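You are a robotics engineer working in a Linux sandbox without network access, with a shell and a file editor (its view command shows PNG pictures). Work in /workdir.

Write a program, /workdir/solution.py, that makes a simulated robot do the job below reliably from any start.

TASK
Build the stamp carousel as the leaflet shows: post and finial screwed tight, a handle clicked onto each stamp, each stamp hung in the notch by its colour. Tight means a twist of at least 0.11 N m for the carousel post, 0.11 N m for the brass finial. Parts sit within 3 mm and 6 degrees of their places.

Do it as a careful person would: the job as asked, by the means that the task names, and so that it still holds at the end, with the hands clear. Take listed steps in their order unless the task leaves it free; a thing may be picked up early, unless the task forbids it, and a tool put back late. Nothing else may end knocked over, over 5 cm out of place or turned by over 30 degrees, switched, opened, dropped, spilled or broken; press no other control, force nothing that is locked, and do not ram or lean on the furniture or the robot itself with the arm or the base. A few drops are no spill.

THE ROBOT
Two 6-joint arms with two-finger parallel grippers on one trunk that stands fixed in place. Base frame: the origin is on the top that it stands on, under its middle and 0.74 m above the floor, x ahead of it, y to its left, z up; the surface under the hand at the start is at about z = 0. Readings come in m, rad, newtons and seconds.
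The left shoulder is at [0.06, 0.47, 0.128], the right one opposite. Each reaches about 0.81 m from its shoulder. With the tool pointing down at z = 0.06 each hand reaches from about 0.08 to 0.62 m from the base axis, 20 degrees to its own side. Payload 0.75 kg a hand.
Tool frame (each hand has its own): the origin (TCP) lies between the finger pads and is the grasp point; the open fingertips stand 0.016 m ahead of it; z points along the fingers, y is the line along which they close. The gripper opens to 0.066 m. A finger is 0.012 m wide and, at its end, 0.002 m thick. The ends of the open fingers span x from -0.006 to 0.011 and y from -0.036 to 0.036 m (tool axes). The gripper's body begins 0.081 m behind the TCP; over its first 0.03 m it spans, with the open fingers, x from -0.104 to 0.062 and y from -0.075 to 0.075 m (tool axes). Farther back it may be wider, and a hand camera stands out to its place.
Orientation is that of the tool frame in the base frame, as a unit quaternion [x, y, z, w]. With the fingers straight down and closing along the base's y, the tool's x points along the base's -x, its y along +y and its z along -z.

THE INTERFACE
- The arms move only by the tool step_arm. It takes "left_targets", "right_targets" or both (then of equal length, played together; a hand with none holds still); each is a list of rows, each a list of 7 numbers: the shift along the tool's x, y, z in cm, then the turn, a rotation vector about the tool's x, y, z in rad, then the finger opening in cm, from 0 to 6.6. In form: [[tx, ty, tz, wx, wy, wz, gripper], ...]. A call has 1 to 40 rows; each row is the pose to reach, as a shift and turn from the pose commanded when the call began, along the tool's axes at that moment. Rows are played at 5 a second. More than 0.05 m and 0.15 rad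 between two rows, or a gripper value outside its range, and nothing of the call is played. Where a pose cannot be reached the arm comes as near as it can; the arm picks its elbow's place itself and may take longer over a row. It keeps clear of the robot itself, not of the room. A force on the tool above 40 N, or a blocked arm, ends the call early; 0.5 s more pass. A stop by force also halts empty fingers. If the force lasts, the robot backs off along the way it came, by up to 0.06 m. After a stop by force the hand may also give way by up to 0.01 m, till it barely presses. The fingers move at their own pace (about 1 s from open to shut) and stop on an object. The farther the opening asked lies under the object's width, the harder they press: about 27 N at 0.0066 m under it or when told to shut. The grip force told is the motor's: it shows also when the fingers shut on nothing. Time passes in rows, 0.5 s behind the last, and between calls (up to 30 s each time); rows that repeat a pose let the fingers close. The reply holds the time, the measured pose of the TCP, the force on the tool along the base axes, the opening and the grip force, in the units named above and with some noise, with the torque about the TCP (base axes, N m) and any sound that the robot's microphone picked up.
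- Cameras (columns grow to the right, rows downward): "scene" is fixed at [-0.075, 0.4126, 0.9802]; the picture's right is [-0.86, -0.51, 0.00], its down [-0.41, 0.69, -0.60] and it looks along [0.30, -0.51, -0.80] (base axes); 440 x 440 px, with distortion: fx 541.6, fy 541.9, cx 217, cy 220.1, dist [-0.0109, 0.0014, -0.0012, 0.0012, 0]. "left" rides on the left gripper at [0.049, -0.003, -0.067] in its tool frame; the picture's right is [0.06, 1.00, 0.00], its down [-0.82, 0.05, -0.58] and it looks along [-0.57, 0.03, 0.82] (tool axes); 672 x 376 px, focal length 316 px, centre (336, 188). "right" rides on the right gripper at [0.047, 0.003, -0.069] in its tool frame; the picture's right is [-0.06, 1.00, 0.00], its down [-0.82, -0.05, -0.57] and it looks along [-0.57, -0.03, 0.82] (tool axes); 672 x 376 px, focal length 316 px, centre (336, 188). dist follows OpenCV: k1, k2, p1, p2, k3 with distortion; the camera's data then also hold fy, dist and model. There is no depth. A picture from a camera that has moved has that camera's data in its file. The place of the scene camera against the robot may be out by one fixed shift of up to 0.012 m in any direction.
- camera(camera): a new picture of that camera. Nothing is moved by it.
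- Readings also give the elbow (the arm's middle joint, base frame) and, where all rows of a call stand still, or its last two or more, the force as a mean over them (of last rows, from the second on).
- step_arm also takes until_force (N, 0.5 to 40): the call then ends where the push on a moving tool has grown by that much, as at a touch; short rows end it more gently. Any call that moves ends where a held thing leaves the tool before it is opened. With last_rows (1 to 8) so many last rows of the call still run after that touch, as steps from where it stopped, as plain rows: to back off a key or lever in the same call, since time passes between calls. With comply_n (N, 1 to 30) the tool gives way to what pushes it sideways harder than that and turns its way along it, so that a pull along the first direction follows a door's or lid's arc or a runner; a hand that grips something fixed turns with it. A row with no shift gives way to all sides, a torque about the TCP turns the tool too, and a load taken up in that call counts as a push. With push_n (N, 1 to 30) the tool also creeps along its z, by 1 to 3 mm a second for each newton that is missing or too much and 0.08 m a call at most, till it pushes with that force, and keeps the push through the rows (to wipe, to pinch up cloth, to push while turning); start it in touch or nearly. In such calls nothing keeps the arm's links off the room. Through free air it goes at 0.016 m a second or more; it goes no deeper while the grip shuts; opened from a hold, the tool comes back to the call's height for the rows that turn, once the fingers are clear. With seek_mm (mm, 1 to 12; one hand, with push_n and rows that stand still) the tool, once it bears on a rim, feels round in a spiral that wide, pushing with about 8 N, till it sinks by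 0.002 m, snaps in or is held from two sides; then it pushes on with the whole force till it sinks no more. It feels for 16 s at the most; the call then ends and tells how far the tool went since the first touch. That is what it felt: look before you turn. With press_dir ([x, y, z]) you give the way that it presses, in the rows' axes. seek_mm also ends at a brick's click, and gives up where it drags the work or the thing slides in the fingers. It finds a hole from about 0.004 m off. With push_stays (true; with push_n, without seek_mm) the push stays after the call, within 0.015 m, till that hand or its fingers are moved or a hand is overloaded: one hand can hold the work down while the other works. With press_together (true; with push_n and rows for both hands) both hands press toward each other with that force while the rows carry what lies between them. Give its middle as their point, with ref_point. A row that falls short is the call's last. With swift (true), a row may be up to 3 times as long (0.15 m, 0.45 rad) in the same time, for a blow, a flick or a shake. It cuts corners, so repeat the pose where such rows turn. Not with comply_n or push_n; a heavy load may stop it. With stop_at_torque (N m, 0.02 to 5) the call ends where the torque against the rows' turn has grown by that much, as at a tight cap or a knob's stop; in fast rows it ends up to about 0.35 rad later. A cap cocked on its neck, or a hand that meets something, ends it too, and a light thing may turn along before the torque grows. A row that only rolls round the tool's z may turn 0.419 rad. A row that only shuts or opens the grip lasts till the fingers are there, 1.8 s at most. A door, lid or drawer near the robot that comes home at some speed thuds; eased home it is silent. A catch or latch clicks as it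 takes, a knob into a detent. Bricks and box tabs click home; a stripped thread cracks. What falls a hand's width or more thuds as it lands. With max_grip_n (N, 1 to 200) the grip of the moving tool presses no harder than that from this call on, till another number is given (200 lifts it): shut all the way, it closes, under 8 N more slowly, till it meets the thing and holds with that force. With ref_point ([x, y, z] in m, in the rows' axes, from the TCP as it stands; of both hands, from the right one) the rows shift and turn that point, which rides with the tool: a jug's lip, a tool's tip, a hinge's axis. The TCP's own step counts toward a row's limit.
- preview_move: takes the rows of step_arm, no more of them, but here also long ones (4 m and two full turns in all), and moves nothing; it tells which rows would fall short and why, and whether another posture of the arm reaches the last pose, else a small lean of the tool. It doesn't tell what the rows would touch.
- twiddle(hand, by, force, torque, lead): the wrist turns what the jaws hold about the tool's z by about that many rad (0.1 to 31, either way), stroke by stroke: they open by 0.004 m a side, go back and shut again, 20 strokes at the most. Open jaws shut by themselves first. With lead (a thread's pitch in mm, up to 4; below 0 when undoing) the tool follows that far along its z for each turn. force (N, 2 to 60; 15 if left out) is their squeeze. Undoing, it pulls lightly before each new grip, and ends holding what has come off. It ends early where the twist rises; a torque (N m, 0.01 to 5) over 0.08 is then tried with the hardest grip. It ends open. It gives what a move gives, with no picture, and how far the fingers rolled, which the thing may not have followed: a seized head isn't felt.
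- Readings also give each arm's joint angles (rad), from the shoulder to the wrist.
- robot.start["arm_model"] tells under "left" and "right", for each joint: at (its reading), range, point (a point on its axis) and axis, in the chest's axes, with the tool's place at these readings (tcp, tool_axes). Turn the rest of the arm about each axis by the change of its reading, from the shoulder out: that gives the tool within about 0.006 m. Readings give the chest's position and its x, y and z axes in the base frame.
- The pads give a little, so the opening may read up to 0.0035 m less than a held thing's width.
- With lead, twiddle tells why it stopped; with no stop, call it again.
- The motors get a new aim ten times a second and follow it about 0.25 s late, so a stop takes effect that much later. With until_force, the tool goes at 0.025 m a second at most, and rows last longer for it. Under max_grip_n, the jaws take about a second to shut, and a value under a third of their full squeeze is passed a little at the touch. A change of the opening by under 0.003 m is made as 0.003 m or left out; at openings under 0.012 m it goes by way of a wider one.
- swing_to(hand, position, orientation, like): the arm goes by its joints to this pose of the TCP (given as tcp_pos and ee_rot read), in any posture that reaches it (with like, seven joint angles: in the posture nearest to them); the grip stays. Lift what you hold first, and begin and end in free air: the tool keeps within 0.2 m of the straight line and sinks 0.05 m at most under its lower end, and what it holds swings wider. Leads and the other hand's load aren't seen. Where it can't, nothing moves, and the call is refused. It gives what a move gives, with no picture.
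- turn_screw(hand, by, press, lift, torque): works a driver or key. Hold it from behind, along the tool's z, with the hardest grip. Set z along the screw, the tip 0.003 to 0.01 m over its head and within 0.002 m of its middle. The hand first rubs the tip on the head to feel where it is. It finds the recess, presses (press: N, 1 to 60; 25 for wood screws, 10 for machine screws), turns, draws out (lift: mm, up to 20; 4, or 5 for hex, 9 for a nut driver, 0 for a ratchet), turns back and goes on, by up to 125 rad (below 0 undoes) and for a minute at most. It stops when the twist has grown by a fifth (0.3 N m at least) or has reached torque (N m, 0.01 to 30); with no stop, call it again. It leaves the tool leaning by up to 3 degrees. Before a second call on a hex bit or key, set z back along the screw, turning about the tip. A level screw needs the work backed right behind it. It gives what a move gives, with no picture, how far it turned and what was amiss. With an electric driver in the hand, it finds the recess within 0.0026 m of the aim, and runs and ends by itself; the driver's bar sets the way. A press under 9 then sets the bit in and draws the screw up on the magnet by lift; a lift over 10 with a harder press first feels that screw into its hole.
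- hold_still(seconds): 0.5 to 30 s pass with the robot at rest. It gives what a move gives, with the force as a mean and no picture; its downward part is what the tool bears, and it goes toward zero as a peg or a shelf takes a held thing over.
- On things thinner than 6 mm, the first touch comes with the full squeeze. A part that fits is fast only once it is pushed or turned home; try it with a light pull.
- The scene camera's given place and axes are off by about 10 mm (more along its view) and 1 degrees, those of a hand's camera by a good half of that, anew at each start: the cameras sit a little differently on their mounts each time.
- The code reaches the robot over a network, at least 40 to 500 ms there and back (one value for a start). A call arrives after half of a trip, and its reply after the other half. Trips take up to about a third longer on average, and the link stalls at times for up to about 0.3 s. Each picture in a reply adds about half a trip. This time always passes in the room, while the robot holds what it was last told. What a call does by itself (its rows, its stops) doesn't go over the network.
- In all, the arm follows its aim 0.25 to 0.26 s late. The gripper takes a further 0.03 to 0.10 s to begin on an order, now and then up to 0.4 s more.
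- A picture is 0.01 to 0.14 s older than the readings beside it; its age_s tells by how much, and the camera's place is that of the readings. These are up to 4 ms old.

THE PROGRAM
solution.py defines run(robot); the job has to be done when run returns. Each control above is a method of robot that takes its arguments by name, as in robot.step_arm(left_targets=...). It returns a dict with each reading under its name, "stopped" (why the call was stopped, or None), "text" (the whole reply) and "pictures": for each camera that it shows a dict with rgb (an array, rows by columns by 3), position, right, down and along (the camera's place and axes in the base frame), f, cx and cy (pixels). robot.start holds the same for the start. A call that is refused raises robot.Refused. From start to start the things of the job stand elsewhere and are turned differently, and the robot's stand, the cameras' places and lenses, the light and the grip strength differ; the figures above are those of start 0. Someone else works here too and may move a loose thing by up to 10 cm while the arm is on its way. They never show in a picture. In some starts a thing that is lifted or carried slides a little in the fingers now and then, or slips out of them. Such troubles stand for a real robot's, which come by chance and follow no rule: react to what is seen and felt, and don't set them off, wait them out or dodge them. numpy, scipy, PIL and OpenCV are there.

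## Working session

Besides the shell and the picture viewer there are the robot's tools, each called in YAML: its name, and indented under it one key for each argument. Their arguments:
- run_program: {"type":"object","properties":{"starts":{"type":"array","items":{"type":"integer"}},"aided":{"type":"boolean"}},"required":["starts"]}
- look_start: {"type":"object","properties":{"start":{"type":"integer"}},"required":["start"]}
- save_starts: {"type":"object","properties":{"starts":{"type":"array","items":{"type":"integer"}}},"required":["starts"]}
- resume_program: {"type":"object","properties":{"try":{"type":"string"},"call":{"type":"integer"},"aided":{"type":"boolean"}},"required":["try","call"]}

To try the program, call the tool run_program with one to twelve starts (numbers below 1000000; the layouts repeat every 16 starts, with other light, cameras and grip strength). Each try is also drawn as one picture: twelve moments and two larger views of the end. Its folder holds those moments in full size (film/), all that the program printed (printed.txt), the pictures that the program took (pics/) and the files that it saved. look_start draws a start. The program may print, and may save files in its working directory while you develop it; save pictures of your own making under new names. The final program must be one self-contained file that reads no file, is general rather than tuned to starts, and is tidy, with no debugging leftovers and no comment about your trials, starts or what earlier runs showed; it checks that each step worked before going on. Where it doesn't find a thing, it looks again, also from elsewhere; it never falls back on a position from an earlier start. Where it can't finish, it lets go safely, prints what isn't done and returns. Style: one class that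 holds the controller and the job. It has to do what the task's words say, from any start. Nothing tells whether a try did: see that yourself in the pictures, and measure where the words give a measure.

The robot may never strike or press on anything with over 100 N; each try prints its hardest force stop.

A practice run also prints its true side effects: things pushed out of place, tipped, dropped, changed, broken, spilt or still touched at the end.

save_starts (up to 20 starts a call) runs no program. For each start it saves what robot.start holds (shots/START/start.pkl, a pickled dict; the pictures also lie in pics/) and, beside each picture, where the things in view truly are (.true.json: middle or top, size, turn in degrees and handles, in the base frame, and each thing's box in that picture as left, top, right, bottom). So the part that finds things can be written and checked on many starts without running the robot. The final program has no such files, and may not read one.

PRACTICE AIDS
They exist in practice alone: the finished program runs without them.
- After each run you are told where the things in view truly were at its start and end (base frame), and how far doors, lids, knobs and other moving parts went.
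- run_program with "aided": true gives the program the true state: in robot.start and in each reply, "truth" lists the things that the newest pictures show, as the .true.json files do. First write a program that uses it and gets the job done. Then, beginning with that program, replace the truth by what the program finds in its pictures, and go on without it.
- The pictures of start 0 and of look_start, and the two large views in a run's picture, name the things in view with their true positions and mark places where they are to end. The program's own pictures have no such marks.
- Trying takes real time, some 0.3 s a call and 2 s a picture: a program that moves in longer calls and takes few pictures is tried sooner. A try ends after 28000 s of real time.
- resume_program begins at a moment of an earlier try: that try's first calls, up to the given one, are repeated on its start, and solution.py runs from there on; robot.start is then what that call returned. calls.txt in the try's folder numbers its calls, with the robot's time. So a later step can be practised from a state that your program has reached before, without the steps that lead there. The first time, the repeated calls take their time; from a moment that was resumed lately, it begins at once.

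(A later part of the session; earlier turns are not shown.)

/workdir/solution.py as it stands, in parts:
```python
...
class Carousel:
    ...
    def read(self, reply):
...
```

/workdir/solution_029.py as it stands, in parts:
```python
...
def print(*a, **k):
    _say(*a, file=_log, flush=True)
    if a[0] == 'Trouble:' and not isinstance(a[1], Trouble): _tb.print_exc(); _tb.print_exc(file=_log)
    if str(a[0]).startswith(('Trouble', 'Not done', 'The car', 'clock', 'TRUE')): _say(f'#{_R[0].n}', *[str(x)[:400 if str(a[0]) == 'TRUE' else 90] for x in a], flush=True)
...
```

resume_program:
  try: "046_start100014"
  call: 338

```text
start 100014: the program ran to its end; ended at 561 s after 16 calls; force stops 0; side effects: carousel finial is still touched; picture: runs/048_start100014/film.png
truly, at the start (base frame, m): carousel foot middle [0.378, -0.143, 0.019], turned -87.0 degrees; carousel wheel middle [0.348, -0.432, 0.012], turned 80.0 degrees; red stamp block middle [0.176, 0.213, 0.015], turned 116.0 degrees; yellow stamp block middle [0.148, 0.028, 0.015], turned -47.0 degrees; green stamp block middle [0.358, 0.185, 0.015], turned 165.0 degrees; blue stamp block middle [0.119, -0.069, 0.015], turned 8.0 degrees; purple stamp block middle [0.232, 0.028, 0.015], turned -153.0 degrees; pink stamp block middle [0.269, -0.283, 0.015], turned -10.0 degrees; carousel post middle [0.359, -0.311, 0.053], turned 53.0 degrees; brass finial middle [0.082, -0.35, 0.014], turned -89.0 degrees; stamp handle middle [0.362, 0.115, 0.011], turned 149.0 degrees; stamp handle middle [0.426, 0.065, 0.022], turned -90.0 degrees; stamp handle middle [0.351, 0.025, 0.011], turned -14.0 degrees; stamp handle middle [0.538, 0.109, 0.011], turned -122.0 degrees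; stamp handle middle [0.48, 0.055, 0.038], turned 90.0 degrees; stamp handle middle [0.495, -0.066, 0.011], turned 40.0 degrees
truly, at the end (base frame, m): carousel foot middle [0.379, -0.146, 0.019], turned -90.0 degrees; carousel wheel middle [0.379, -0.146, 0.108], turned 95.0 degrees; red stamp block middle [0.176, 0.213, 0.015], turned 116.0 degrees; yellow stamp block middle [0.148, 0.028, 0.015], turned -47.0 degrees; green stamp block middle [0.358, 0.185, 0.015], turned 165.0 degrees; blue stamp block middle [0.119, -0.069, 0.015], turned 8.0 degrees; purple stamp block middle [0.232, 0.028, 0.015], turned -153.0 degrees; pink stamp block middle [0.269, -0.283, 0.015], turned -10.0 degrees; brass finial middle [0.379, -0.146, 0.134], turned -113.0 degrees; stamp handle middle [0.362, 0.115, 0.011], turned 149.0 degrees; stamp handle middle [0.426, 0.065, 0.022], turned -90.0 degrees; stamp handle middle [0.351, 0.025, 0.011], turned -14.0 degrees; stamp handle middle [0.538, 0.109, 0.011], turned -122.0 degrees; stamp handle middle [0.48, 0.055, 0.038], turned 90.0 degrees; stamp handle middle [0.201, -0.124, 0.028], turned -14.0 degrees; iron chase middle [0.332, 0.455, 0.009], turned -90.0 degrees
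at start: torque 0.32 width 0.0232 tcp [0.3818, -0.1495, 0.1393]
undo [0.01, -0.21, -0.26, -0.21, -0.19, -0.19, -0.19, -0.15, -0.1, -0.11, -0.06, -0.13, -0.02, 0.0, -0.02, -0.05]
```

```bash
cd /workdir && cp solution_042.py solution.py && md5sum solution.py
```

```text
1b0d1eaedea95e40477ea2521a545674  solution.py
```

```bash
cd /workdir && md5sum solution.py runs/042_start101/solution.py runs/046_start200015/solution.py && python3 -m py_compile solution.py && grep -c "^class " solution.py; grep -nE "open\(|pickle|truth" solution.py; for d in runs/042_start* runs/046_start*; do grep -h "Trouble\|Not done" $d/printed.txt | sed "s|^|${d#runs/} |"; done; echo built: $(cat runs/042_start*/printed.txt runs/046_start*/printed.txt | grep -c "The carousel is built")
```

```text
1b0d1eaedea95e40477ea2521a545674  solution.py
1b0d1eaedea95e40477ea2521a545674  runs/042_start101/solution.py
1b0d1eaedea95e40477ea2521a545674  runs/046_start200015/solution.py
1
042_start101 Trouble: the handle has slipped out of the hand
042_start101 Trouble: the wheel is not where it was
042_start101 Trouble: the handle is not where it was
042_start102 Trouble: the handle has slipped out of the hand
042_start110 Trouble: the handle has slipped out of the hand
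046_start100014 Trouble: the wheel has slipped out of the hand
046_start100014 Trouble: the finial has slipped out of the hand
046_start100014 Trouble: the handle has slipped out of the hand
046_start148 Trouble: the right arm was stopped: out of reach
046_start300005 Trouble: the blue is not where it was
046_start50006 Trouble: the wheel is not where it was
046_start70009 Trouble: the wheel is not where it was
046_start70009 Trouble: the stamp does not go into its notch
built: 24
```

```bash
cd /workdir && md5sum solution.py solution_042.py && python3 -c "import ast;t=ast.parse(open('solution.py').read());print([ (type(n).__name__, getattr(n,'name','')) for n in t.body if isinstance(n,(ast.ClassDef,ast.FunctionDef))])" && grep -nE "truth|open\(|imwrite|pickle" solution.py | head
```

```text
1b0d1eaedea95e40477ea2521a545674  solution.py
1b0d1eaedea95e40477ea2521a545674  solution_042.py
[('FunctionDef', 'mm'), ('FunctionDef', 'norm'), ('FunctionDef', 'unit'), ('FunctionDef', 'cross'), ('FunctionDef', 'among'), ('FunctionDef', 'level'), ('FunctionDef', 'heading'), ('FunctionDef', 'across'), ('FunctionDef', 'rotation'), ('FunctionDef', 'rotvec'), ('FunctionDef', 'turning'), ('FunctionDef', 'rot_y'), ('FunctionDef', 'rot_z'), ('FunctionDef', 'facing'), ('FunctionDef', 'forward'), ('FunctionDef', 'inverse'), ('FunctionDef', 'weight'), ('FunctionDef', 'slack'), ('FunctionDef', 'bend'), ('FunctionDef', 'true_chain'), ('FunctionDef', 'solve'), ('FunctionDef', 'subdivide'), ('FunctionDef', 'station'), ('FunctionDef', 'tool_pose'), ('FunctionDef', 'camera_pose'), ('FunctionDef', 'part'), ('FunctionDef', 'ramp'), ('FunctionDef', 'tint'), ('FunctionDef', 'shades'), ('FunctionDef', 'likeness'), ('FunctionDef', 'mat_tint'), ('FunctionDef', 'white_balance'), ('FunctionDef', 'bare'),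 ('FunctionDef', 'solids_of'), ('FunctionDef', 'core_of'), ('FunctionDef', 'top_of'), ('FunctionDef', 'notch_of'), ('FunctionDef', 'upright'), ('FunctionDef', 'solid_distance'), ('FunctionDef', 'box_distance'), ('FunctionDef', 'hidden'), ('FunctionDef', 'project'), ('FunctionDef', 'sight'), ('FunctionDef', 'sample'), ('FunctionDef', 'in_view'), ('FunctionDef', 'mount'), ('FunctionDef', 'place_camera'), ('FunctionDef', 'mask_fingers'), ('FunctionDef', 'outline'), ('FunctionDef', 'edges'), ('FunctionDef', 'edge_slopes'), ('FunctionDef', 'trace'), ('FunctionDef', 'normal_equations'), ('FunctionDef', 'shifted'), ('FunctionDef', 'fit'), ('FunctionDef', 'plain'), ('FunctionDef', 'fit_wheel'), ('FunctionDef', 'guesses'), ('FunctionDef', 'deepest_shade'), ('FunctionDef', 'overlap'), ('FunctionDef', 'cell_of'), ('FunctionDef', 'hand_balls'), ('FunctionDef', 'hold_of'), ('FunctionDef', 'in_room'), ('FunctionDef', 'block_of'), ('FunctionDef', 'bring'), ('FunctionDef', 'way_out'), ('FunctionDef', 'strain'), ('ClassDef', 'Carousel'), ('FunctionDef', 'run')]
```

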